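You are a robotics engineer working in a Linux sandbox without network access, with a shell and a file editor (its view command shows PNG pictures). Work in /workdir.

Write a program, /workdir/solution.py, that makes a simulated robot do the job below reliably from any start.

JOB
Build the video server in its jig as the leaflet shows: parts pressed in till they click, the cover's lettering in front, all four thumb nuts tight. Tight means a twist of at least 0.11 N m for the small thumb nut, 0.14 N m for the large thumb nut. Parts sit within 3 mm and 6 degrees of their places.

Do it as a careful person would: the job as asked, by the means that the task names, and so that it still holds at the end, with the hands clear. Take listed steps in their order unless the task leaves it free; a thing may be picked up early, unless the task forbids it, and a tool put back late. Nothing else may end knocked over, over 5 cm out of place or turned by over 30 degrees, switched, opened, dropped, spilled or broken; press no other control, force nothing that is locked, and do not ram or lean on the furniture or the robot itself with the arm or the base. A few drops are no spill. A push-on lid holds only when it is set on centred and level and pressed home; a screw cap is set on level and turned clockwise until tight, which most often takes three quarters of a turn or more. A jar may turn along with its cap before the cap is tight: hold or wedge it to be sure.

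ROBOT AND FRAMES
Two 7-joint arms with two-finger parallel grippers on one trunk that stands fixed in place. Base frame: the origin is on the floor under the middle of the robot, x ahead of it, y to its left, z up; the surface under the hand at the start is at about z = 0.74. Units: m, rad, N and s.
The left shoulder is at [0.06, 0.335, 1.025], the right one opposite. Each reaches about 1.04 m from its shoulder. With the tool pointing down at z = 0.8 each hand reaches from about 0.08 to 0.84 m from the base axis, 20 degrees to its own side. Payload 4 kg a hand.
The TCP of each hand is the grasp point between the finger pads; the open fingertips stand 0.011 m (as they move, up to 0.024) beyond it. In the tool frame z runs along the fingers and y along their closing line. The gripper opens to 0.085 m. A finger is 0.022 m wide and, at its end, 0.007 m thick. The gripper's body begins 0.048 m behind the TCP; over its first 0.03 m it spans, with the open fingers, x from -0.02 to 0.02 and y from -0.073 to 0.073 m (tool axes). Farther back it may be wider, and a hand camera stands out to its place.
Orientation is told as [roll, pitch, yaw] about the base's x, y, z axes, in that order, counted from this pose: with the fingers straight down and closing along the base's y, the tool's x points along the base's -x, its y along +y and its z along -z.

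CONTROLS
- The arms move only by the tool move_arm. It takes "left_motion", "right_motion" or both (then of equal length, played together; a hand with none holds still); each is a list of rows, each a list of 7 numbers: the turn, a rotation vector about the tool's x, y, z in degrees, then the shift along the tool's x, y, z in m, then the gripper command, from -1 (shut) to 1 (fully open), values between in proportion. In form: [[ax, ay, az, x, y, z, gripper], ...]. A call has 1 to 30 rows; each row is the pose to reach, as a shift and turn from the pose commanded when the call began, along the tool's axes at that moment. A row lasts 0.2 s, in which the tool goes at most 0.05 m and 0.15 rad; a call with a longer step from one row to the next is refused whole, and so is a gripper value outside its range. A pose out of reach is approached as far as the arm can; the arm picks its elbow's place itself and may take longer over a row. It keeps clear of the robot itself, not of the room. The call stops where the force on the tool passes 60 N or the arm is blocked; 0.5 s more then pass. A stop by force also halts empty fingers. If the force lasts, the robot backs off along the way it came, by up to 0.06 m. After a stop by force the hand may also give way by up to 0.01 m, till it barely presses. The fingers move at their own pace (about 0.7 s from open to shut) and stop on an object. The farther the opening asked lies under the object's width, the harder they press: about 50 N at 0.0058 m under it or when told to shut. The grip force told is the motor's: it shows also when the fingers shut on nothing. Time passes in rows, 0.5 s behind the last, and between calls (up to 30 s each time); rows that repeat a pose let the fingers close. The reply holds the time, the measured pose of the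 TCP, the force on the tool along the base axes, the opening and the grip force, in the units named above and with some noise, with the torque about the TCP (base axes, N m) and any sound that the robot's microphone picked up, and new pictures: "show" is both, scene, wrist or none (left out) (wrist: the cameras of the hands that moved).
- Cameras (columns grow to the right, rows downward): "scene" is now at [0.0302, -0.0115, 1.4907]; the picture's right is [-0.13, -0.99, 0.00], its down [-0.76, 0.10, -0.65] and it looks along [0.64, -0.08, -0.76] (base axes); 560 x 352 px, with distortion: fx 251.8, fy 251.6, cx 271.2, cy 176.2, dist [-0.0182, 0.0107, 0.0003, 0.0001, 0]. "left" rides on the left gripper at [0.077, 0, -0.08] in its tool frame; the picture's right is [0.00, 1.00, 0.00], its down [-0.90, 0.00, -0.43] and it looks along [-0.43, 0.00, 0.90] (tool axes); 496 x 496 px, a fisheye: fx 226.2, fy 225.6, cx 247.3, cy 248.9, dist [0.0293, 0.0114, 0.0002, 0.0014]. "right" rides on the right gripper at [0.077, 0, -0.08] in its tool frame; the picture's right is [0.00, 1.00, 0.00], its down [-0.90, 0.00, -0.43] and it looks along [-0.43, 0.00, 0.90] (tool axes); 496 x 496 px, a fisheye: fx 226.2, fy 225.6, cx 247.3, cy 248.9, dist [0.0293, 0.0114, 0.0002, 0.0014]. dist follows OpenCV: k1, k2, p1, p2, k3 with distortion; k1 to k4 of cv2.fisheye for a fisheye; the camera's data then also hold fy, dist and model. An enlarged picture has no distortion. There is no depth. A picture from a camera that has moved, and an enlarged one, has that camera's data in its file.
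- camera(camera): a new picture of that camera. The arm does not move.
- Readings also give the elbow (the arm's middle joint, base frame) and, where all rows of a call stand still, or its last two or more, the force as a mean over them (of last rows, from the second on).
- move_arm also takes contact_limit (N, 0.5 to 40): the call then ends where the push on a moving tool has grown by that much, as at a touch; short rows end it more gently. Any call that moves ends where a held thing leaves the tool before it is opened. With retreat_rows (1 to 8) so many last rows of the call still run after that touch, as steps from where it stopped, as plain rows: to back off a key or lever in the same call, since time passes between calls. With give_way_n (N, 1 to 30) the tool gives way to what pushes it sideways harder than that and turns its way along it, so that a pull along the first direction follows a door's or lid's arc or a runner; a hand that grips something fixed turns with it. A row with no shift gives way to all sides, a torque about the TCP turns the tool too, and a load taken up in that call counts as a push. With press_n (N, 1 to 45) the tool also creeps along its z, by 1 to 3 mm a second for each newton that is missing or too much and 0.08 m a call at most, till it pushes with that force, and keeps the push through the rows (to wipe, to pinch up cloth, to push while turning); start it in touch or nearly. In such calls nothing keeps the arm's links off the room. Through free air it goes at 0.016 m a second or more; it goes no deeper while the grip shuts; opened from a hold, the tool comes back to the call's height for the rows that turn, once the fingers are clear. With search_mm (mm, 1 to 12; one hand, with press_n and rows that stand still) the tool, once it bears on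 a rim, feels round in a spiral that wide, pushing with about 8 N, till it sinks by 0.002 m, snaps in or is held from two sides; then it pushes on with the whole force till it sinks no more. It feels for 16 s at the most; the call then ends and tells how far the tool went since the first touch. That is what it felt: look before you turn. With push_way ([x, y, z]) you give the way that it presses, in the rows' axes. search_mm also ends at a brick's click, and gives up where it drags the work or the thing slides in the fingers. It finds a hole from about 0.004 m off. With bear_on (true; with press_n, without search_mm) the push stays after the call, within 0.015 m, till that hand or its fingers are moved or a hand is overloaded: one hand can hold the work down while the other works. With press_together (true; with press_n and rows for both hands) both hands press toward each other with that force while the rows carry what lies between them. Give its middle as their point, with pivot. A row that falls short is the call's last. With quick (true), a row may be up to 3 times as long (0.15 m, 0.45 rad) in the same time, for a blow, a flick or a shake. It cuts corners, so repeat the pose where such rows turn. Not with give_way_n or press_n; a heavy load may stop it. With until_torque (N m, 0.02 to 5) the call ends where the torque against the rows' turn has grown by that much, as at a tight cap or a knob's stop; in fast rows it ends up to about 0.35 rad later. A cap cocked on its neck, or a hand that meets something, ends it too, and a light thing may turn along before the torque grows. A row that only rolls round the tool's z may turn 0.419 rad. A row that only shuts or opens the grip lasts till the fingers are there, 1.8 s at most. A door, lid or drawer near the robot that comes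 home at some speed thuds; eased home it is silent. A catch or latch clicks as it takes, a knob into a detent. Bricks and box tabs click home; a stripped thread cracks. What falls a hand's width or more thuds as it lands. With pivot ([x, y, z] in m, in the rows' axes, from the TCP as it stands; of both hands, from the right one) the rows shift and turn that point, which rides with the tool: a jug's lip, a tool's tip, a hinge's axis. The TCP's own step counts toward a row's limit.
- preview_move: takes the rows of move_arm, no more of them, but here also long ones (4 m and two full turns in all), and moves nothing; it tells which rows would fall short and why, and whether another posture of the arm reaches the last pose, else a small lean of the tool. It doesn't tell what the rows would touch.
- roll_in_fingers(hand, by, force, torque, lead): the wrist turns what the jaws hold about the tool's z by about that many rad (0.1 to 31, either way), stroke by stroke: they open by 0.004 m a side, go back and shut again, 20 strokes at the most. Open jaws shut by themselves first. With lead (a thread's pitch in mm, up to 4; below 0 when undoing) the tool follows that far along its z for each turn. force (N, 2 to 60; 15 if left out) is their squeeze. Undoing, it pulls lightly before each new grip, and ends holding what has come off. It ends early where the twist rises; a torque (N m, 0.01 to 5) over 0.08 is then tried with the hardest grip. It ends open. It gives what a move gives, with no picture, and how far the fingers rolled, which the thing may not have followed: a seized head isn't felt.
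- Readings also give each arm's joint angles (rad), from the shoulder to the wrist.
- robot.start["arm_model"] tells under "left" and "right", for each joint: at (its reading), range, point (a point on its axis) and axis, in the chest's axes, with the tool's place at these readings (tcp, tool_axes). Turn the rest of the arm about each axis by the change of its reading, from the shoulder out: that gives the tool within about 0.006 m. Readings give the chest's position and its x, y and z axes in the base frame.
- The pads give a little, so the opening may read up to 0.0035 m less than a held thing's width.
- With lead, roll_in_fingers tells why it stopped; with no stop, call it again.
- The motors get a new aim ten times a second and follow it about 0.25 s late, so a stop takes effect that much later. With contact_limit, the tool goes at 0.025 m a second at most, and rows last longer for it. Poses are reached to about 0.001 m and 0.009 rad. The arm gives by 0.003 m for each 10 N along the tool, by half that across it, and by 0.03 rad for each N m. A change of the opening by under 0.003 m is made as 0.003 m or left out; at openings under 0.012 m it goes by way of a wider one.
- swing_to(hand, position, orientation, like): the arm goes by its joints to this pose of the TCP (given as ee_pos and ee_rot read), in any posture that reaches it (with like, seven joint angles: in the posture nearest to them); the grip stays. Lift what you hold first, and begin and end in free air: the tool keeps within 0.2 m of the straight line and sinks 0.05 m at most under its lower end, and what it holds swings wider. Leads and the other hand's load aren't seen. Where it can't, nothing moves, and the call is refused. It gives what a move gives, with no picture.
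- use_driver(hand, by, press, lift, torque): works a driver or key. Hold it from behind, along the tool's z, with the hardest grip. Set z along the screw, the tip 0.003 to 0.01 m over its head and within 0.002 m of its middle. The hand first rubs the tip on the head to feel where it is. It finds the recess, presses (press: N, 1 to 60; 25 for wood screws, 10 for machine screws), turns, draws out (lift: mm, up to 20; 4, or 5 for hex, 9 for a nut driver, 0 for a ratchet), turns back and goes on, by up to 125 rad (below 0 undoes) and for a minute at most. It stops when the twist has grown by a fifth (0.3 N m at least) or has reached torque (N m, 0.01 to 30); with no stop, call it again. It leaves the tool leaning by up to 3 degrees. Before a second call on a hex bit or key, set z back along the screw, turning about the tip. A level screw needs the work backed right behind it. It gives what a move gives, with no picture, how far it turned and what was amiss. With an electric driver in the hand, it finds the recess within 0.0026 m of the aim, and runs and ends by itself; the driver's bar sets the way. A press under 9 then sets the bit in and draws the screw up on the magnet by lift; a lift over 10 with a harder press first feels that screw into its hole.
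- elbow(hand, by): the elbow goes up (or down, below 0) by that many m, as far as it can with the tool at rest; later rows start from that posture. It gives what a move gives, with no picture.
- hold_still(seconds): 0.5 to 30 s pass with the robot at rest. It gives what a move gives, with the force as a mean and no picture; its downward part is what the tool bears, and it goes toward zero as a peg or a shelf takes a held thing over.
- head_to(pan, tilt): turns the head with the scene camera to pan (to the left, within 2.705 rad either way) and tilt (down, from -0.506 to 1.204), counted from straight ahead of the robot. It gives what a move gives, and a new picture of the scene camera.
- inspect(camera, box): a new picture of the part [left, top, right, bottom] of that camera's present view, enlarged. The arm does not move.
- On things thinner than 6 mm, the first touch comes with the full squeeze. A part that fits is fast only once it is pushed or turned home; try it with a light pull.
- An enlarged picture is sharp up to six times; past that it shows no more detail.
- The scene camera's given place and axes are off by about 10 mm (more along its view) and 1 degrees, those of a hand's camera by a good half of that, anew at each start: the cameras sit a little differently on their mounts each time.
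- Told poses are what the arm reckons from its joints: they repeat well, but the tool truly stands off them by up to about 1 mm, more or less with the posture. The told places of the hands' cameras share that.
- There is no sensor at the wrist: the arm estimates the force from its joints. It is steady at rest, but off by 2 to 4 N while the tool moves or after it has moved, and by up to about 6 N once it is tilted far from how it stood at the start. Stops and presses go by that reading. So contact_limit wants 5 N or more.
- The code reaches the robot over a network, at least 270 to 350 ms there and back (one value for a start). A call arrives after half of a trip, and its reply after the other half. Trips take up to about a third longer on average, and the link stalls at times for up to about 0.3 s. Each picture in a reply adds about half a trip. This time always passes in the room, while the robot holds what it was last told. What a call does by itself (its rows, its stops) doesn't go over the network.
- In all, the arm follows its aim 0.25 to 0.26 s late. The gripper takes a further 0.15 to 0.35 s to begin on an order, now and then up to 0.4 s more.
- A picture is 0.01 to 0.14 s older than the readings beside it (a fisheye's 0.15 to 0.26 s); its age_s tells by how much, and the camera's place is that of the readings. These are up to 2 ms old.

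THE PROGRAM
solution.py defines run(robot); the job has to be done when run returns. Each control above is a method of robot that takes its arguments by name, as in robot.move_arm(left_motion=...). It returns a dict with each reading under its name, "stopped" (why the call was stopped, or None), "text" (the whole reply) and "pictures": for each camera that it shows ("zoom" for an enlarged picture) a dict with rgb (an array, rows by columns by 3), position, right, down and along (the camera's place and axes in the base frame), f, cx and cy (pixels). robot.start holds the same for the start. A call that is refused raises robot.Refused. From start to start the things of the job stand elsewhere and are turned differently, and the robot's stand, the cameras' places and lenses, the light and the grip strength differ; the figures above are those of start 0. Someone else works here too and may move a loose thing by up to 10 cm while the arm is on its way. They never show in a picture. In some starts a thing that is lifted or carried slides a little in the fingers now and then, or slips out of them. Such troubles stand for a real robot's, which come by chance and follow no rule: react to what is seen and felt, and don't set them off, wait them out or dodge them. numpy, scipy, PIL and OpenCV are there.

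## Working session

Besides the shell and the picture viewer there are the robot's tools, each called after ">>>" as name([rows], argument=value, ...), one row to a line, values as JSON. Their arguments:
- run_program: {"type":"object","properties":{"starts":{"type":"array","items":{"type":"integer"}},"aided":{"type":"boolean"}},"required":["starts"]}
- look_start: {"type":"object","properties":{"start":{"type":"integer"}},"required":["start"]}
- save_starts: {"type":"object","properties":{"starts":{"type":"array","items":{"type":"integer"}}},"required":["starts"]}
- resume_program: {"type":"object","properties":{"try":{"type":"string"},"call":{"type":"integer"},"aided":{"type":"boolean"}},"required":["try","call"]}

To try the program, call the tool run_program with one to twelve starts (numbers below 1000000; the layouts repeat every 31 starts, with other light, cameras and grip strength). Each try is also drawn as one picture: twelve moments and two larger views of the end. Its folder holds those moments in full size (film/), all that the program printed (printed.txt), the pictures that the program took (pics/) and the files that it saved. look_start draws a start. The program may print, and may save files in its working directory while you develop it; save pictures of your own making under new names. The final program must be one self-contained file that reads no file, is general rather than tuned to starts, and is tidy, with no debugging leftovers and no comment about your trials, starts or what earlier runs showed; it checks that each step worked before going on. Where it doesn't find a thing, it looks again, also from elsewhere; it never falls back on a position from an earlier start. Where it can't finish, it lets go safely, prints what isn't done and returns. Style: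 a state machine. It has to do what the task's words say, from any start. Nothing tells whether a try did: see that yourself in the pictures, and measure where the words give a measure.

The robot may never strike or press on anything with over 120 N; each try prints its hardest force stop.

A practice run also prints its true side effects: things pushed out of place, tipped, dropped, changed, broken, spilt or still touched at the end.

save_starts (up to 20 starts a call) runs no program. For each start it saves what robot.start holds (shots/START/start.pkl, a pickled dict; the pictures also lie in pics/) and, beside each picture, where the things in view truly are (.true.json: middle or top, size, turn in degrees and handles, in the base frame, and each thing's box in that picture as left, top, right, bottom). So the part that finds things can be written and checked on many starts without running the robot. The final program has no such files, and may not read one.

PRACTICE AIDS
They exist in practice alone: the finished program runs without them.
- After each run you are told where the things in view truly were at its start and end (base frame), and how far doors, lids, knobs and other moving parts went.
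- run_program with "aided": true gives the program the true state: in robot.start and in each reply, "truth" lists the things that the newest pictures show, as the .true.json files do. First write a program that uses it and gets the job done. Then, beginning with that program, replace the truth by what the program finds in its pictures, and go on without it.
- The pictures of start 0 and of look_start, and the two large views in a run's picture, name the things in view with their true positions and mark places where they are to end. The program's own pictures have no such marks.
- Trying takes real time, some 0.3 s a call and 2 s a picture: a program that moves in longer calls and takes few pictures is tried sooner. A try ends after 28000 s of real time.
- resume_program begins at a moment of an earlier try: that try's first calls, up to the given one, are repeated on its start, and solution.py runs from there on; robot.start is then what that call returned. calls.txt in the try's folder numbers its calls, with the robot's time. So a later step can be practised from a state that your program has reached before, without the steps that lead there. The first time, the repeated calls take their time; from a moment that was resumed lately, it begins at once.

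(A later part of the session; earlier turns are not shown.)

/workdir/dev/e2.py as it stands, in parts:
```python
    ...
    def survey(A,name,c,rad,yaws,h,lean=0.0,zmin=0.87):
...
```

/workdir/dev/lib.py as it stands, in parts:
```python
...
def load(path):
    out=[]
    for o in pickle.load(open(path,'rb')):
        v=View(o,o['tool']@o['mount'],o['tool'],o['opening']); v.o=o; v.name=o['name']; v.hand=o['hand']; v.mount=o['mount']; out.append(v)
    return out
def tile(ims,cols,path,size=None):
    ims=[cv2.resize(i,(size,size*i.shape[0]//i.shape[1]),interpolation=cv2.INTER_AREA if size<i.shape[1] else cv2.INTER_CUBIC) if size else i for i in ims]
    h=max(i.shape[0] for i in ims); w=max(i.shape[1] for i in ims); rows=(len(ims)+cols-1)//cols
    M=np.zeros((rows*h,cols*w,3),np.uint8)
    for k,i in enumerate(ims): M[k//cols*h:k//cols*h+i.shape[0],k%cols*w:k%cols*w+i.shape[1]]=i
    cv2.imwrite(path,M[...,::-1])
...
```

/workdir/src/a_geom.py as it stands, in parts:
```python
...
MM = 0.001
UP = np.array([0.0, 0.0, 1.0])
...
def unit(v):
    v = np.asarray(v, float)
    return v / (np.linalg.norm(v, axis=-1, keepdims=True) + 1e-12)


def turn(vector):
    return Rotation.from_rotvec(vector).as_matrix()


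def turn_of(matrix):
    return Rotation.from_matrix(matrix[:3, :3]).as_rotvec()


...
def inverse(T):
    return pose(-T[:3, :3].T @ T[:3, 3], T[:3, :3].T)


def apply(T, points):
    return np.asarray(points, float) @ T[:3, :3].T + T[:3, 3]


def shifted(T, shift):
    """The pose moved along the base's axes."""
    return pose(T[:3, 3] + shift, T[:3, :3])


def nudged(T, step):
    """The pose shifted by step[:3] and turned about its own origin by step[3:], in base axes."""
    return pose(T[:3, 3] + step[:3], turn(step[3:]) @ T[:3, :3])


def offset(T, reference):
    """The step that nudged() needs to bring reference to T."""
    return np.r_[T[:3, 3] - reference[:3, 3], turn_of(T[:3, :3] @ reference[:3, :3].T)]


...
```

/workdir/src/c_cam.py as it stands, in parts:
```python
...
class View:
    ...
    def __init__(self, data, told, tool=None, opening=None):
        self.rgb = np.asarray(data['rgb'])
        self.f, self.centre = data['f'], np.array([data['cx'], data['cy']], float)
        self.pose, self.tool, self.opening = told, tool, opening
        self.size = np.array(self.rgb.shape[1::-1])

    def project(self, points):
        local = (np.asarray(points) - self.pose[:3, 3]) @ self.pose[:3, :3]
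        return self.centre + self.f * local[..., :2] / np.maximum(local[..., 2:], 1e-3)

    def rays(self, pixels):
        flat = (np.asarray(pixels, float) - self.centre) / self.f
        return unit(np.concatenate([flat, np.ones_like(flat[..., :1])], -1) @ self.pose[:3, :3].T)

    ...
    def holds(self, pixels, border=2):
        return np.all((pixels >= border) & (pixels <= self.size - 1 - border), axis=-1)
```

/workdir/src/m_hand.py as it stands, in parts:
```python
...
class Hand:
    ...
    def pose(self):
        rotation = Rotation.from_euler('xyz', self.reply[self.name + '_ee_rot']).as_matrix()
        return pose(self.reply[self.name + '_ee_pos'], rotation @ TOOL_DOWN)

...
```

View /workdir/v/a.png

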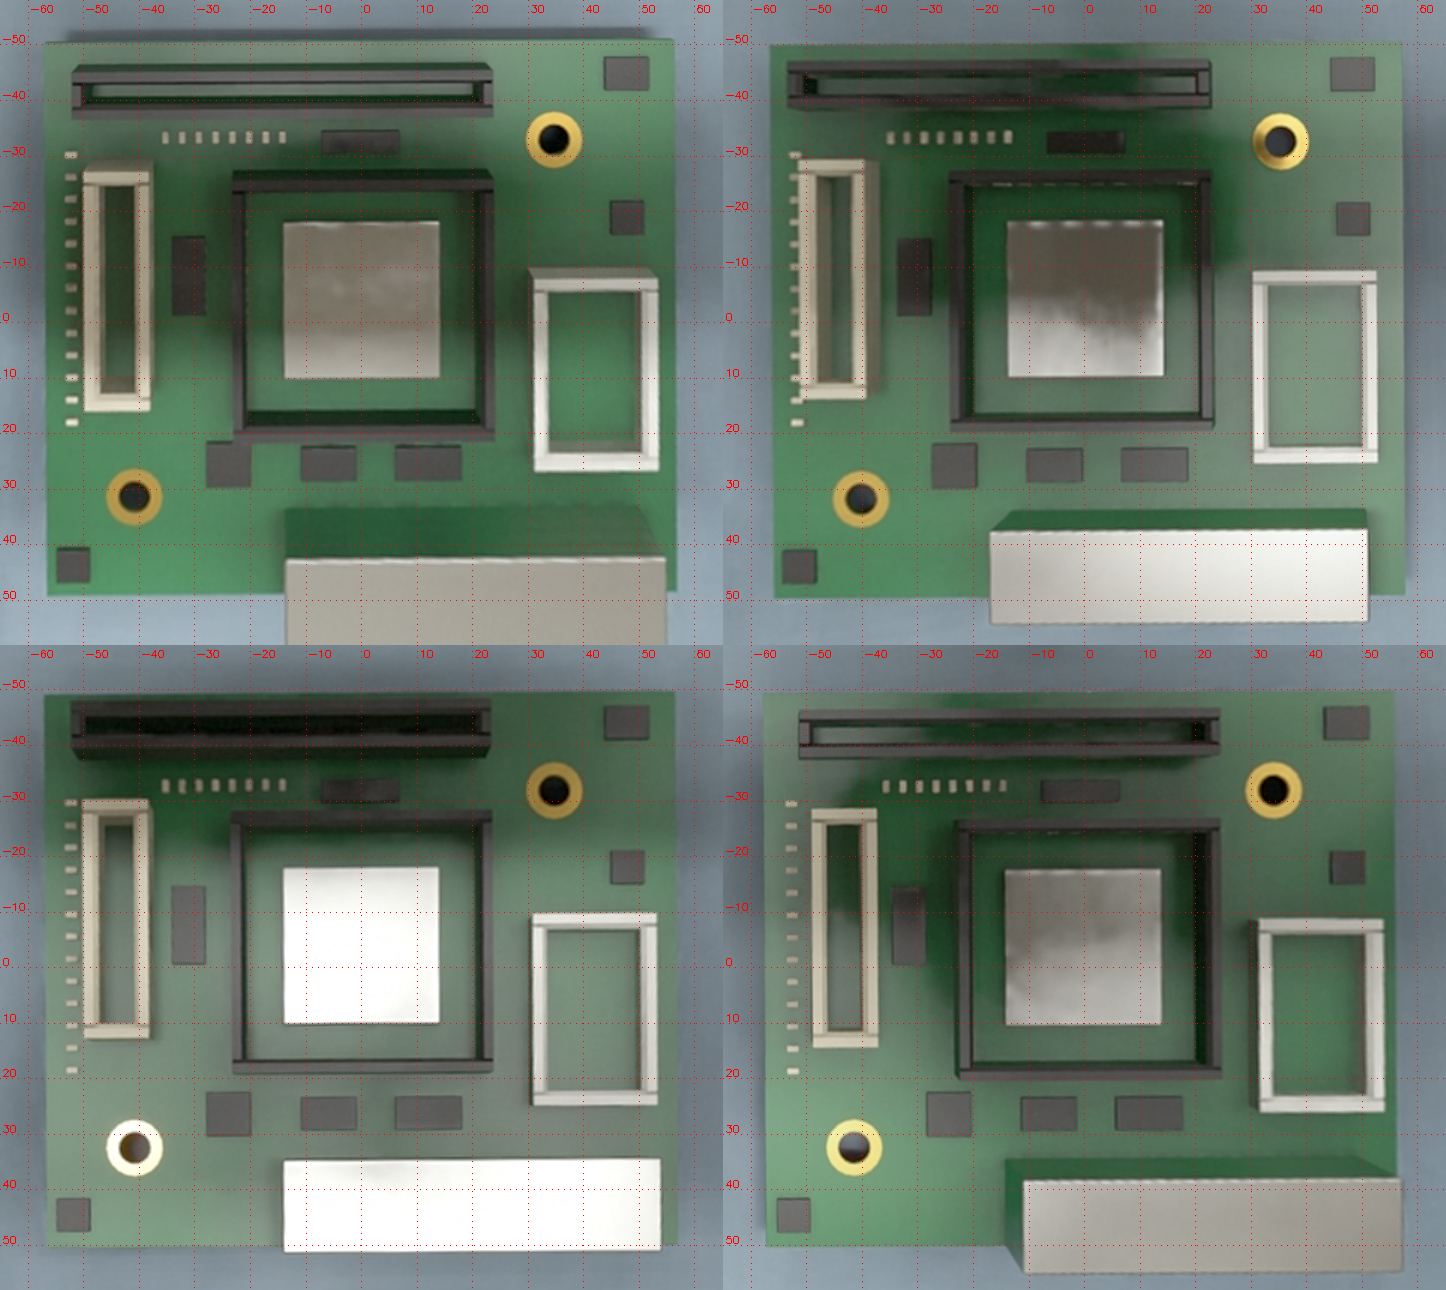

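View /workdir/v/b.png

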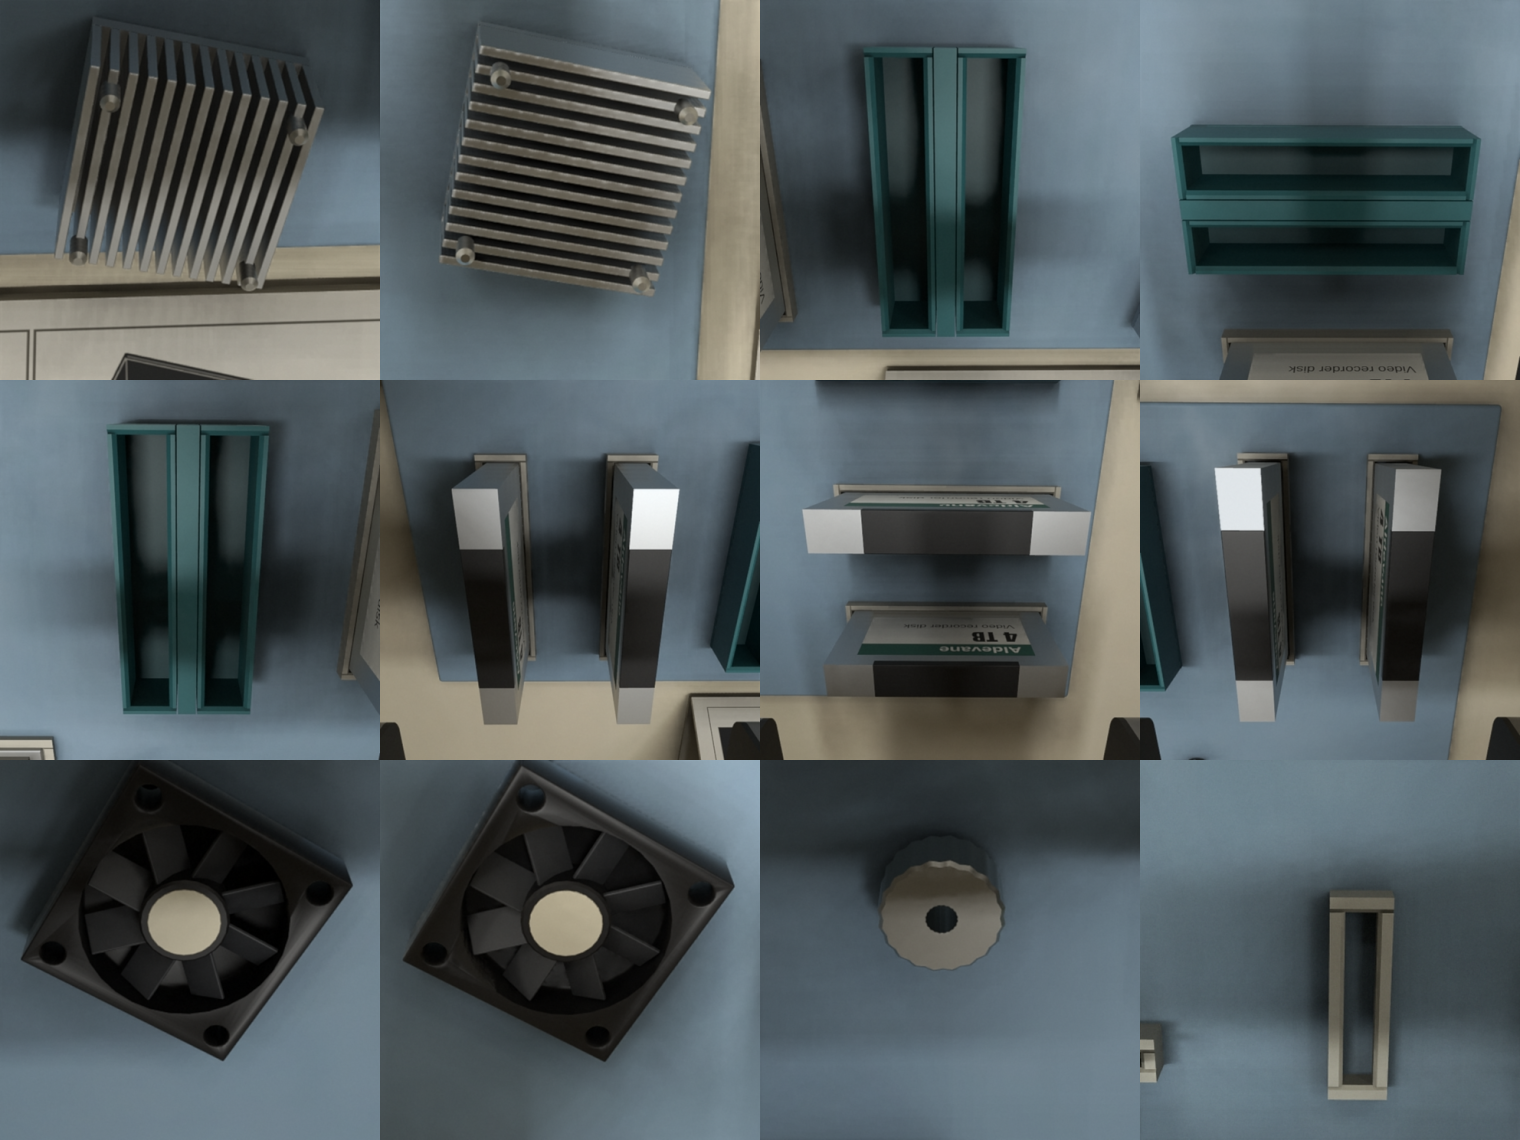

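```bash
cd /workdir; cat > src/b_solid.py <<'E'

# ---------------------------------------------------------------- solids

class Solid:
    """Boxes and upright cylinders, each with its own axes and a paint."""

    FIELDS = ('centre', 'half', 'axes', 'round', 'paint')

    def __init__(self, centre, half, axes, round, paint):
        self.centre, self.half, self.axes, self.round, self.paint = centre, half, axes, round, paint

    def __add__(self, other):
        return join([self, other])

    def __getitem__(self, chosen):
        return Solid(*(getattr(self, field)[chosen] for field in self.FIELDS))

    def __len__(self):
        return len(self.centre)

    def at(self, T):
        return Solid(apply(T, self.centre), self.half, T[:3, :3] @ self.axes, self.round, self.paint)

    def corners(self):
        signs = np.array([[x, y, z] for x in (-1, 1) for y in (-1, 1) for z in (-1, 1)])
        return (self.centre[:, None] + (signs * self.half[:, None]) @ self.axes.transpose(0, 2, 1)).reshape(-1, 3)

    def near(self, points, reach):
        """The pieces that may lie within reach of the points."""
        extent = np.einsum('mij,mj->mi', np.abs(self.axes), self.half) + reach
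        return self[np.all((self.centre + extent > points.min(0)) & (self.centre - extent < points.max(0)), 1)]

    def distance(self, points):
        """From each point to the nearest piece, below 0 inside."""
        nearest = np.full(len(points), 1.0)
        for centre, half, axes, is_round in zip(self.centre, self.half, self.axes, self.round):
            local = (points - centre) @ axes
            over = np.abs(local) - half
            if is_round:
                over[:, 0], over[:, 1] = np.hypot(local[:, 0], local[:, 1]) - half[0], -1.0
            outside = np.sqrt(np.square(np.maximum(over, 0)).sum(1))
            nearest = np.minimum(nearest, outside + np.minimum(over.max(1), 0))
        return nearest

    def cast(self, origin, rays):
        """For each ray the distance to the first piece, that piece (-1 for none) and its normal."""
        depth, piece, normal = np.full(len(rays), np.inf), np.full(len(rays), -1), np.zeros((len(rays), 3))
        toward = self.centre - origin
        miss = np.square(toward).sum(1) - np.square(rays @ toward.T)
        ray, hit = np.nonzero(miss < np.square(self.half).sum(1))
        start = np.einsum('mi,mij->mj', -toward, self.axes)[hit]
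        way = np.einsum('ni,nij->nj', rays[ray], self.axes[hit]) + 1e-12
        half, is_round = self.half[hit], self.round[hit]
        enter, leave = (-np.sign(way) * half - start) / way, (np.sign(way) * half - start) / way
        a, b = np.square(way[:, :2]).sum(1), (way[:, :2] * start[:, :2]).sum(1)
        room = b ** 2 - a * (np.square(start[:, :2]).sum(1) - half[:, 0] ** 2)
        root = np.sqrt(np.maximum(room, 0))
        enter[is_round, :2] = ((-b - root) / a)[is_round, None]
        leave[is_round, :2] = ((-b + root) / a)[is_round, None]
        first = enter.max(1)
        met = np.nonzero((first < leave.min(1)) & (first > 0))[0]
        met = met[np.argsort(-first[met])]
        face = enter[met].argmax(1)
        local = -np.sign(way[met]) * np.eye(3)[face]
        curved = is_round[met] & (face < 2)
        local[curved] = unit((start[met] + first[met, None] * way[met]) * [1, 1, 0])[curved]
        depth[ray[met]], piece[ray[met]] = first[met], hit[met]
        normal[ray[met]] = np.einsum('nij,nj->ni', self.axes[hit[met]], local)
        return depth, piece, normal

    def edges(self, eye, spacing):
        """Points along the edges and outlines, with their directions and their pieces."""
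        points, ways, owners = [], [], []
        for index, (centre, half, axes) in enumerate(zip(self.centre, self.half, self.axes)):
            local, lines = (eye - centre) @ axes, []
            facing = np.abs(local) > half
            if self.round[index]:
                angles = np.linspace(0, 2 * math.pi, max(12, int(6.3 * half[0] / spacing)), endpoint=False)
                ring = np.stack([np.cos(angles), np.sin(angles), 0 * angles], 1)
                for end in (1, -1) if half[2] > 0.2 * MM else (np.sign(local[2]),):
                    lines.append((ring * half + end * half * UP, np.cross(UP, ring)))
                away = max(math.hypot(local[0], local[1]), half[0])
                for angle in math.atan2(local[1], local[0]) + np.array([-1, 1]) * math.acos(half[0] / away):
                    lines.append(_line(half * [math.cos(angle), math.sin(angle), 0], 2, half[2], spacing))
            else:
                for along, (a, b) in enumerate(((1, 2), (0, 2), (0, 1))):
                    for side_a, side_b in ((1, 1), (1, -1), (-1, 1), (-1, -1)):
                        faces = [k for k, side in ((a, side_a), (b, side_b)) if facing[k] and local[k] * side > 0]
                        if any(half[a + b - k] > 0.2 * MM for k in faces):
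                            middle = np.zeros(3)
                            middle[[a, b]] = side_a * half[a], side_b * half[b]
                            lines.append(_line(middle, along, half[along], spacing))
            for where, way in lines:
                points.append(centre + where @ axes.T)
                ways.append(way @ axes.T)
                owners.append(np.full(len(where), index))
        return np.concatenate(points), np.concatenate(ways), np.concatenate(owners)

    def skin(self, spacing):
        """Points all over the pieces' faces, their edges included."""
        clouds = []
        for centre, half, axes, is_round in zip(self.centre, self.half, self.axes, self.round):
            steps = [np.linspace(-1, 1, math.ceil(2 * h / spacing) + 1) for h in half]
            grid = np.stack(np.meshgrid(*steps), -1).reshape(-1, 3)
            grid = grid[np.abs(grid).max(1) > 0.999]
            if is_round:
                grid[:, :2] = unit(grid[:, :2]) * np.abs(grid[:, :2]).max(1, keepdims=True)
            clouds.append(centre + (grid * half) @ axes.T)
        return np.concatenate(clouds)


def _line(middle, along, half, spacing):
    count = int(2 * half / spacing + 0.4)
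    way = np.tile(np.eye(3)[along], (count, 1))
    return middle + way * ((np.arange(count) + 0.5) / max(count, 1) * 2 - 1)[:, None] * half, way


def join(solids):
    solids = list(solids)
    return Solid(*(np.concatenate([getattr(s, field) for s in solids]) for field in Solid.FIELDS))


def box(paint, x, y, size_x, size_y, bottom, top, is_round=False):
    """All measures of the models are in mm."""
    return Solid(np.array([[x, y, (bottom + top) / 2]]) * MM, np.array([[size_x, size_y, top - bottom]]) * MM / 2,
                 np.eye(3)[None], np.array([is_round]), np.array([paint], dtype='U8'))


def rod(paint, x, y, diameter, bottom, top):
    return box(paint, x, y, diameter, diameter, bottom, top, True)


def frame(paint, x, y, size_x, size_y, wall, bottom, top):
    """Four walls round an opening of this size."""
    return join([box(paint, x + s * (size_x + wall) / 2, y, wall, size_y + 2 * wall, bottom, top) for s in (-1, 1)]
                + [box(paint, x, y + s * (size_y + wall) / 2, size_x, wall, bottom, top) for s in (-1, 1)])

E
cat > src/e_fit.py <<'E'

# ---------------------------------------------------------------- fitting models to pictures

def sample(image, pixels):
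    flat = pixels.reshape(len(pixels), -1, 2).astype(np.float32)
    values = cv2.remap(image, flat[..., 0], flat[..., 1], cv2.INTER_LINEAR, borderMode=cv2.BORDER_REPLICATE)
    return values.reshape(pixels.shape[:-1] + image.shape[2:])


class Outline:
    """The edges of a model that a view shows, and the steps of colour found across them."""

    def __init__(self, view, solid, T, others=None, spacing=6.0):
        self.view, eye = view, view.pose[:3, 3]
        placed = solid.at(T)
        pixel = np.linalg.norm(placed.centre.mean(0) - eye) / view.f
        points, ways, owners = placed.edges(eye, spacing * pixel)
        pixels = view.project(points)
        along = view.project(points + ways * MM) - pixels
        keep = view.holds(pixels, 4) & (np.linalg.norm(along, axis=1) > 0.25 * MM / pixel)
        points, ways, owners, pixels = points[keep], ways[keep], owners[keep], pixels[keep]
        across = unit(along[keep])[:, ::-1] * [1, -1]
        scene = placed if others is None else placed + others
        rays = view.rays(np.concatenate([pixels - 0.5 * across, pixels + 0.5 * across]))
        depth, piece, normal = (a.reshape(2, len(points), *a.shape[1:]) for a in scene.cast(eye, rays))
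        paint = np.where(piece < 0, 'none', scene.paint[piece])
        ahead = np.linalg.norm(points - eye, axis=1) - depth
        own = ((piece == owners) & (np.abs(ahead) < 6 * pixel)).any(0) & (ahead < 6 * pixel).all(0)
        differs = (paint[0] != paint[1]) | ((normal[0] * normal[1]).sum(1) < 0.8) | (ahead.min(0) < -3 * MM)
        keep = own & differs & (paint != 'hand').all(0)
        home = inverse(T)
        self.points, self.ways = apply(home, points[keep]), ways[keep] @ home[:3, :3].T
        self.paints, self.owners = paint[:, keep].T, owners[keep]
        self.pixels, self.across = pixels[keep], across[keep]

    def __len__(self):
        return len(self.points)

    def search(self, seen, reach):
        """Looks for steps of colour up to reach pixels to each side, the model standing at seen before the camera."""
        self.pixels = self.locate(seen)
        along = unit(self.locate(seen, self.ways * MM) - self.pixels)
        self.across = along[:, ::-1] * [1, -1]
        stride = max(1.0, reach / 12)
        steps = np.arange(-math.ceil(reach / stride) - 2, math.ceil(reach / stride) + 3) * stride
        grid = (self.pixels[:, None, None] + steps[:, None, None] * self.across[:, None, None]
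                + np.array([-2, 0, 2])[:, None] * along[:, None, None])
        colours = sample(self.view.smooth(0.8 * stride), grid).mean(2)
        slope = np.linalg.norm(colours[:, 2:] - colours[:, :-2], axis=2)
        before, middle, after = slope[:, :-2], slope[:, 1:-1], slope[:, 2:]
        contrast = middle / (colours[:, 2:-2].mean(2) + 25)
        weight = np.where((middle >= before) & (middle > after), contrast ** 2 / (contrast ** 2 + 0.1 ** 2), 0)
        place = steps[2:-2] + 0.5 * stride * (before - after) / np.minimum(before - 2 * middle + after, -1e-6)
        best = np.argsort(-weight, axis=1)[:, :5]
        self.found = np.clip(np.take_along_axis(place, best, 1), -2 * reach, 2 * reach)
        self.weight = np.take_along_axis(weight, best, 1) * self.view.holds(self.pixels)[:, None]

    def locate(self, seen, shift=0.0):
        local = apply(seen, self.points + shift)
        return self.view.centre + self.view.f * local[:, :2] / np.maximum(local[:, 2:], 1e-3)

    def misfit(self, seen, spread):
        """For each point: how far the picture's edge lies off, and how much that counts."""
        apart = self.found - ((self.locate(seen) - self.pixels) * self.across).sum(1)[:, None]
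        share = self.weight * np.exp(-0.5 * (apart / spread) ** 2)
        total = share.sum(1) + 1e-9
        return (share * apart).sum(1) / total, total / (total + 0.25), share.max(1)

    def slopes(self, seen):
        """How the points move across their edges as the model is nudged in the camera's axes."""
        local = apply(seen, self.points)
        depth = np.maximum(local[:, 2:], 1e-3)
        push = self.view.f / depth * np.c_[self.across, -(self.across * local[:, :2] / depth).sum(1)]
        return np.c_[push, np.cross(local - seen[:3, 3], push)]


def adjust(terms, spreads, reach):
    """Least squares on edges. A term is (view, solid, others, place): place(x) gives the poses of camera and
    model for the unknowns x, which start at 0 and have these spreads. Returns x and the share of edges met."""
    spreads = np.asarray(spreads, float)
    x = np.zeros(len(spreads))

    def seen(place, x):
        camera, T = place(x)
        return inverse(camera) @ T

    widths = [reach / 2.2 ** k for k in range(6) if reach / 2.2 ** k > 0.7 * MM] + [0.5 * MM]
    for width in widths:
        outlines = []
        for view, solid, others, place in terms:
            view.pose, T = place(x)
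            scale = view.f / np.linalg.norm(T[:3, 3] - view.pose[:3, 3])
            outline = Outline(view, solid, T, others, 6.0 if width < MM else 10.0)
            if len(outline) >= 8:
                outline.search(seen(place, x), max(4.0, 1.3 * width * scale))
                outlines.append((outline, place, max(1.0, 0.5 * width * scale)))
        if not outlines:
            return x, 0.0
        for shrink in (1.0, 1.0, 0.8, 0.8, 0.6, 0.6):
            matrix, vector = np.diag(1 / spreads ** 2), -x / spreads ** 2
            for outline, place, spread in outlines:
                now = seen(place, x)
                apart, trust, _ = outline.misfit(now, max(0.9, spread * shrink))
                chain = np.stack([offset(seen(place, x + step), now) for step in np.eye(len(x)) * 1e-6], 1) / 1e-6
                slopes = outline.slopes(now) @ chain
                trust = trust * min(1.0, 100 / len(outline)) / spread ** 2
                matrix += slopes.T @ (slopes * trust[:, None])
                vector += slopes.T @ (trust * apart)
            x = x + np.linalg.solve(matrix, vector)
    for view, _, _, place in terms:
        view.pose = place(x)[0]
    met = [outline.misfit(seen(place, x), 1.3 * spread)[2] for outline, place, spread in outlines]
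    return x, float(np.concatenate(met).mean())

E
python3 - <<'E'
s=open('/workdir/src/c_cam.py').read()
s=s.replace("""        self.size = np.array(self.rgb.shape[1::-1])
""","""        self.size = np.array(self.rgb.shape[1::-1])
        self._smoothed = {}

    def smooth(self, width):
        width = round(width * 2 + 0.4) / 2
        if width not in self._smoothed:
            self._smoothed[width] = cv2.GaussianBlur(self.rgb.astype(np.float32), (0, 0), width)
        return self._smoothed[width]
""")
open('/workdir/src/c_cam.py','w').write(s)
E
cat >> dev/lib.py <<'E'
def overlay(v,items,others=None,k=1.5,gam=0.7,spacing=5):
    im=cv2.resize((255*(v.rgb/255.)**gam).astype(np.uint8),None,fx=k,fy=k,interpolation=cv2.INTER_CUBIC)
    for j,(s,T) in enumerate(items):
        oth=[b.at(U) for i,(b,U) in enumerate(items) if i!=j]+([others] if others is not None else [])
        o=Outline(v,s,T,join(oth) if oth else None,spacing)
        for p in o.pixels:
            q=np.round(((p+0.5)*k-0.5)*16).astype(int); cv2.circle(im,(int(q[0]),int(q[1])),12,(255,0,0) if j%2==0 else (255,0,255),-1,cv2.LINE_AA,4)
    return im
def geofit(views,build,par,T0,free,cal=None,reach=0.003,others=None,sig=1.0,pose_spread=(.01,.01,.01,.05,.05,.1),jit=0.0003,calfree=False,verbose=True):
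    """fit geometry parameters (dict, mm), the pose and per-view jitter"""
    par=dict(par); n=len(views); names=list(free)
    D=np.eye(4) if cal is None else cal
    sp=np.r_[pose_spread,[0.01]*6 if calfree else [1e-7]*6,[jit]*(3*n)]
    def mk(i): 
        v=views[i]
        return lambda x:(shifted(v.tool@v.mount@nudged(D,x[6:12]),x[12+3*i:15+3*i]),nudged(T0,x[:6]))
    pl=[mk(i) for i in range(n)]
    x,sc=adjust([(v,build(**par),others,p) for v,p in zip(views,pl)],sp,reach)
    p0=dict(par)
    seen=lambda p,x:(lambda c,T:inverse(c)@T)(*p(x))
    for width in [1.2,0.8,0.8,0.6,0.5,0.4,0.4] if names else []:
        S=build(**par); dS=[build(**{**par,k:par[k]+0.01}) for k in names]
        O=[]
        for v,p in zip(views,pl):
            v.pose,T=p(x); scale=v.f/np.linalg.norm(T[:3,3]-v.pose[:3,3])
            o=Outline(v,S,T,others,4); o.search(seen(p,x),max(4,1.3*width*MM*scale)); 
            loc=np.einsum('ni,nij->nj',o.points-S.centre[o.owners],S.axes[o.owners])/S.half[o.owners]
            o.dp=np.stack([(d.centre[o.owners]+np.einsum('nij,nj->ni',d.axes[o.owners],loc*d.half[o.owners])-o.points)/0.01 for d in dS],2)
            O.append((o,p,max(0.9,0.5*width*MM*scale)))
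        for it in range(4):
            g=np.array([par[k]-p0[k] for k in names])
            A=np.diag(1/np.r_[sp,[sig]*len(names)]**2); b=-A@np.r_[x,g]
            for o,p,spread in O:
                now=seen(p,x); ap,tr,_=o.misfit(now,spread)
                ch=np.stack([offset(seen(p,x+st),now) for st in np.eye(len(x))*1e-6],1)/1e-6
                sl=o.slopes(now); J=np.c_[sl@ch,np.einsum('ni,nik->nk',sl[:,:3]@now[:3,:3],o.dp)]
                A+=J.T@(J*tr[:,None]); b+=J.T@(tr*ap)
            d=np.linalg.solve(A,b); x=x+d[:len(x)]
            for k,e in zip(names,d[len(x):]): par[k]+=e
            for o,p,_ in O: o.points=o.points+o.dp@d[len(x):]
        sc=np.concatenate([o.misfit(seen(p,x),1.3*s)[2] for o,p,s in O]).mean()
    for v,p in zip(views,pl): v.pose=p(x)[0]
    T=nudged(T0,x[:6])
    if verbose:
        print('score',round(sc,3),'pos',T[:3,3],'rot',np.degrees(turn_of(T)),'jit',np.round(np.abs(x[12:]).max()*1000,2))
        print({k:round(float(par[k]),2) for k in names})
    return par,T,nudged(D,x[6:12]),x
E
cat > dev/g1.py <<'E'
from lib import *
V=load('runs/009_start19/survey.pkl')
x=np.load('dev/cal19r.npy'); D=pose(x[:3],turn(x[3:]))
def board(pw=100,pl=114,pt=2,dx=-42,dy=-14.5,dw=3.4,dl=69,dh=8,wall=2.5,nx=-8,ny=-43.7,nw=37,nl=7,nh=8,px=8,py=41,pa=29,pb=17,ph=7,cx=-4,cy=0,cw=41,ch=7,cs=28,ct=2.5,
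          ox=41.5,oy=18,ow=15,ol=64,oh=16,h1x=-32,h1y=34,h2x=32,h2y=-41,ring=10,hole=5.2,chip=2.8,c1x=-44.5,c1y=47.5,c2x=-18.5,c2y=47.5,c3x=-32.5,c3y=-.5,c4x=-8,c4y=-31,c5x=26,c5y=-24,c6y=-6,c7y=12,c8x=44,c8y=-52):
    return join([box('green',0,0,pw,pl,0,pt),frame('black',dx,dy,dw,dl,wall,pt,dh),frame('cream',nx,ny,nw,nl,wall,pt,nh),frame('white',px,py,pa,pb,wall,pt,ph),frame('black',cx,cy,cw,cw,wall,pt,ch),
      box('steel',cx,cy,cs,cs,pt,ct),box('steel',ox,oy,ow,ol,pt,oh)]+[rod('brass',a,b,ring,pt,pt+.05)+rod('hole',a,b,hole,pt,pt+.1) for a,b in((h1x,h1y),(h2x,h2y))]+
      [box('black',a,b,c,d,pt,chip) for a,b,c,d in((c1x,c1y,6,8),(c2x,c2y,6,6),(c3x,c3y,4,14),(c4x,c4y,14,6),(c5x,c5y,8,8),(c5x,c6y,6,10),(c5x,c7y,6,12),(c8x,c8y,6,6))])
import inspect
def dflt(f): return {k:p.default for k,p in inspect.signature(f).parameters.items()}
def chassis(bt=3,lw=109,ll=209,lt=2,lh=9,sd=9,sh=8,td=4,th=17,pd=8,py=100,ph=88,tip=4.5,top=98,r1=-35,r2=-91,rw=2,rl=60,rh=7,jw=121,jl=221,jt=4,jh=4,
    s1x=-42,s1y=23.5,s2x=-38,s2y=-10.5,s3x=-8,s3y=-8,s4x=-4,s4y=35,s5x=8,s5y=76,s6x=38,s6y=80,t1x=-32,t1y=69,t2x=32,t2y=-6):
    return join([box('steel',0,0,120,220,0,bt),frame('steel',0,0,lw,ll,lt,bt,lh),frame('cream',0,0,jw,jl,jt,0,jh)]+
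      [rod('brass',a,b,sd,bt,sh) for a,b in((s1x,s1y),(s2x,s2y),(s3x,s3y),(s4x,s4y),(s5x,s5y),(s6x,s6y),(t1x,t1y),(t2x,t2y))]+
      [rod('steel',a,b,td,sh,th) for a,b in((t1x,t1y),(t2x,t2y))]+[rod('steel',0,s*py,pd,bt,ph)+rod('steel',0,s*py,tip,ph,top) for s in(-1,1)]+[box('steel',0,r,rl,rw,bt,rh) for r in(r1,r2)])
if __name__=='__main__':
    t=time.time()
    p=dflt(chassis); p,T,D,x=geofit(V[:12],chassis,p,pose([0.58,-0.07,0.748]),list(p),D,calfree=True,pose_spread=(.01,.01,1e-5,.003,.003,.1),sig=2)
    print(offset(D,np.eye(4)),time.time()-t); print(x[12:].reshape(-1,3)*1000)
    np.save('dev/D19r.npy',D)
    tile([overlay(V[i],[(chassis(**p),T)]) for i in (0,4,7,8)],2,'v/a.png')
    p=dflt(board); p,T,_,x=geofit(V[12:16],board,p,pose([0.73,-0.04,0.758]),[k for k in p if k not in('pw','pl')],D,sig=2)
E
python3 dev/g1.py
```

```text
score 0.751 pos [ 0.58   -0.0698  0.748 ] rot [-0.0141  0.1054  0.0198] jit 0.78
{'bt': 6.42, 'lw': 112.11, 'll': 212.64, 'lt': 2.78, 'lh': 11.37, 'sd': 9.46, 'sh': 14.6, 'td': 5.01, 'th': 25.0, 'pd': 7.28, 'py': 100.8, 'ph': 91.1, 'tip': 4.99, 'top': 101.53, 'r1': -34.75, 'r2': -90.96, 'rw': 1.38, 'rl': 60.82, 'rh': 13.29, 'jw': 123.49, 'jl': 224.1, 'jt': 4.36, 'jh': 8.05, 's1x': -42.29, 's1y': 25.1, 's2x': -38.35, 's2y': -10.09, 's3x': -8.13, 's3y': -8.08, 's4x': -4.06, 's4y': 35.35, 's5x': 8.12, 's5y': 76.67, 's6x': 38.45, 's6y': 80.69, 't1x': -32.25, 't1y': 70.58, 't2x': 32.25, 't2y': -6.08}
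[ 0.0005  0.0115 -0.0035  0.0009  0.0111  0.0001] 4.238894701004028
[[ 0.1906  0.1684  0.7809]
 [ 0.1676 -0.0454 -0.1378]
 [-0.216   0.0204  0.2986]
 [-0.2034  0.0001 -0.1364]
 [-0.2844 -0.0602  0.567 ]
 [ 0.0365  0.4545 -0.705 ]
 [ 0.2244  0.307  -0.0161]
 [ 0.1093  0.7764 -0.2047]
 [-0.4707 -0.4802  0.561 ]
 [ 0.1216 -0.7546 -0.6776]
 [ 0.3843 -0.2221  0.2075]
 [-0.0599 -0.1645 -0.5321]]
score 0.743 pos [ 0.7291 -0.0404  0.7652] rot [-0.0571  0.1448  0.01  ] jit 0.75
{'pt': 0.24, 'dx': -42.01, 'dy': -14.05, 'dw': 3.36, 'dl': 68.64, 'dh': 6.77, 'wall': 2.46, 'nx': -7.97, 'ny': -43.02, 'nw': 36.67, 'nl': 6.47, 'nh': 6.86, 'px': 7.97, 'py': 40.95, 'pa': 28.92, 'pb': 16.89, 'ph': 5.08, 'cx': -4.01, 'cy': 0.02, 'cw': 41.01, 'ch': 6.51, 'cs': 27.7, 'ct': 2.08, 'ox': 41.97, 'oy': 17.99, 'ow': 15.54, 'ol': 63.66, 'oh': 14.36, 'h1x': -32.01, 'h1y': 35.05, 'h2x': 32.06, 'h2y': -41.07, 'ring': 9.98, 'hole': 5.51, 'chip': 1.03, 'c1x': -43.98, 'c1y': 47.95, 'c2x': -18.0, 'c2y': 47.91, 'c3x': -32.09, 'c3y': -0.07, 'c4x': -7.97, 'c4y': -30.99, 'c5x': 26.04, 'c5y': -23.99, 'c6y': -6.02, 'c7y': 11.95, 'c8x': 43.96, 'c8y': -52.04}
```

View /workdir/v/a.png

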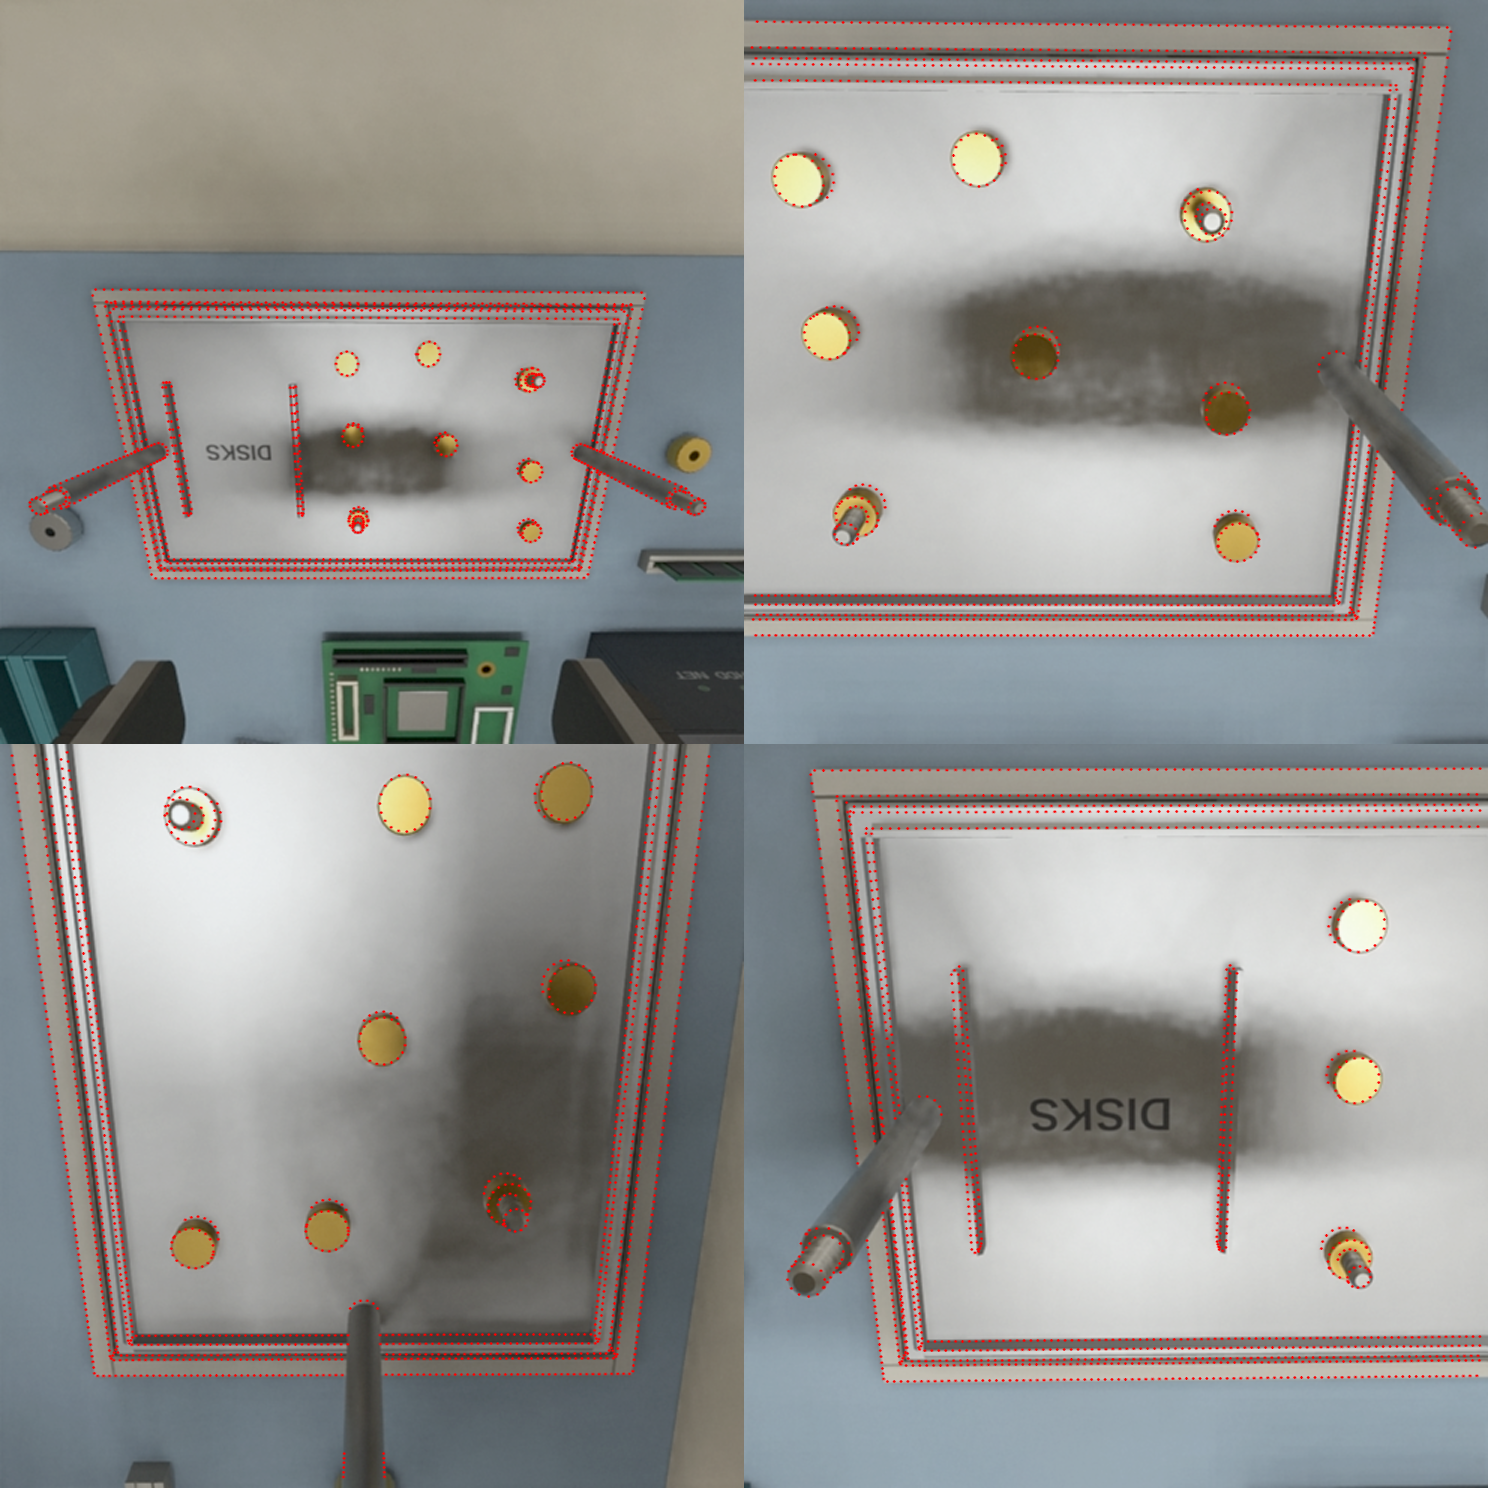

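```bash
cd /workdir; cat > dev/g2.py <<'E'
from g1 import *
V2=load_old=None
p=dflt(chassis); p.update(s1y=25,s2y=-10,t1y=70,bt=3,sh=9,th=21,ph=87,sd=9.4,pd=7,tip=4.6,jw=122,jl=222,jt=4,jh=4,lw=109,ll=209,lt=2.5,lh=8,r1=-34.5,r2=-90.5,rh=7)
D=np.load('dev/D19r.npy'); D=D@pose([0,0.002,0.004])
fr=[k for k in p if not(k[0] in 'st' and k[1].isdigit()) and k not in('py','top')]
for it in range(2):
    p,T,D,x=geofit(V[:12],chassis,p,pose([0.58,-0.07,0.748]),fr,D,calfree=True,pose_spread=(.01,.01,1e-5,.003,.003,.1),sig=1,reach=0.002)
    print(offset(D,np.eye(4))); 
print(x[12:].reshape(-1,3).T*1000)
np.save('dev/D19r.npy',D)
ims=[]
for i,(u,v_) in ((4,(330,0)),(4,(330,290)),(7,(20,320)),(8,(10,0)),(8,(0,230)),(8,(330,230)),(7,(200,250)),(0,(340,170)),(1,(160,0))):
    ims.append(overlay(V[i],[(chassis(**p),T)],k=3,spacing=7)[v_*3:v_*3+490,u*3:u*3+490])
tile(ims,3,'v/a.png')
p=dflt(board); p.update(pt=1.6,dy=-14,dl=68.7,dh=8.1,ny=-43,nw=36.7,nl=6.6,nh=8.1,ph=6.6,ch=8,ct=3.5,ox=42,ow=16,oh=15.6,h1y=35,chip=2.4,c1x=-44,c1y=48,c2x=-18,c2y=48,c3x=-32,c3y=0)
p,T,_,x=geofit(V[12:16],board,p,pose([0.73,-0.04,0.758]),[k for k in p if k not in('pw','pl','pt')],D,sig=1)
E
python3 dev/g2.py
```

```text
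score 0.652 pos [ 0.5798 -0.0698  0.748 ] rot [-0.0405  0.1374 -0.3158] jit 2.01
{'bt': 4.09, 'lw': 109.65, 'll': 209.79, 'lt': 2.56, 'lh': 9.02, 'sd': 8.82, 'sh': 9.53, 'td': 5.22, 'th': 20.46, 'pd': 7.19, 'ph': 90.53, 'tip': 5.41, 'r1': -34.83, 'r2': -90.06, 'rw': 1.77, 'rl': 60.41, 'rh': 7.1, 'jw': 122.36, 'jl': 222.46, 'jt': 4.3, 'jh': 6.85}
[0.0008 0.0121 0.0005 0.0028 0.0085 0.0052]
score 0.821 pos [ 0.58   -0.0698  0.748 ] rot [0.0008 0.0795 0.0043] jit 0.58
{'bt': 7.53, 'lw': 109.1, 'll': 209.17, 'lt': 2.38, 'lh': 13.44, 'sd': 9.54, 'sh': 14.84, 'td': 4.96, 'th': 23.34, 'pd': 7.22, 'ph': 91.77, 'tip': 4.96, 'r1': -34.83, 'r2': -90.06, 'rw': 1.77, 'rl': 60.41, 'rh': 7.1, 'jw': 123.75, 'jl': 223.84, 'jt': 4.38, 'jh': 7.19}
[ 0.0005  0.0125 -0.0028  0.0065  0.011   0.0003]
[[ 0.2773  0.1478 -0.3684 -0.1933 -0.2186  0.0669  0.2118  0.1398 -0.4493  0.1091  0.3353 -0.0584]
 [ 0.1416 -0.3051 -0.0165  0.2678 -0.1179  0.1392  0.225   0.1787 -0.4709  0.1095 -0.2215  0.07  ]
 [-0.0551 -0.501  -0.583  -0.4802  0.3641  0.1615 -0.075   0.4053  0.357   0.0816  0.0284  0.303 ]]
score 0.74 pos [ 0.7293 -0.0403  0.7633] rot [-0.0604  0.2513 -0.0021] jit 0.63
{'dx': -42.06, 'dy': -14.04, 'dw': 3.35, 'dl': 68.61, 'dh': 8.17, 'wall': 2.47, 'nx': -8.04, 'ny': -42.99, 'nw': 36.63, 'nl': 6.47, 'nh': 8.34, 'px': 7.89, 'py': 40.94, 'pa': 28.91, 'pb': 16.89, 'ph': 6.48, 'cx': -4.08, 'cy': 0.02, 'cw': 40.98, 'ch': 7.94, 'cs': 27.69, 'ct': 3.5, 'ox': 41.88, 'oy': 17.99, 'ow': 15.54, 'ol': 63.66, 'oh': 15.82, 'h1x': -32.08, 'h1y': 35.04, 'h2x': 32.01, 'h2y': -41.08, 'ring': 9.99, 'hole': 5.51, 'chip': 2.44, 'c1x': -44.05, 'c1y': 47.95, 'c2x': -18.07, 'c2y': 47.92, 'c3x': -32.15, 'c3y': -0.08, 'c4x': -8.04, 'c4y': -30.99, 'c5x': 25.99, 'c5y': -23.99, 'c6y': -6.02, 'c7y': 11.96, 'c8x': 43.94, 'c8y':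 -52.07}
```

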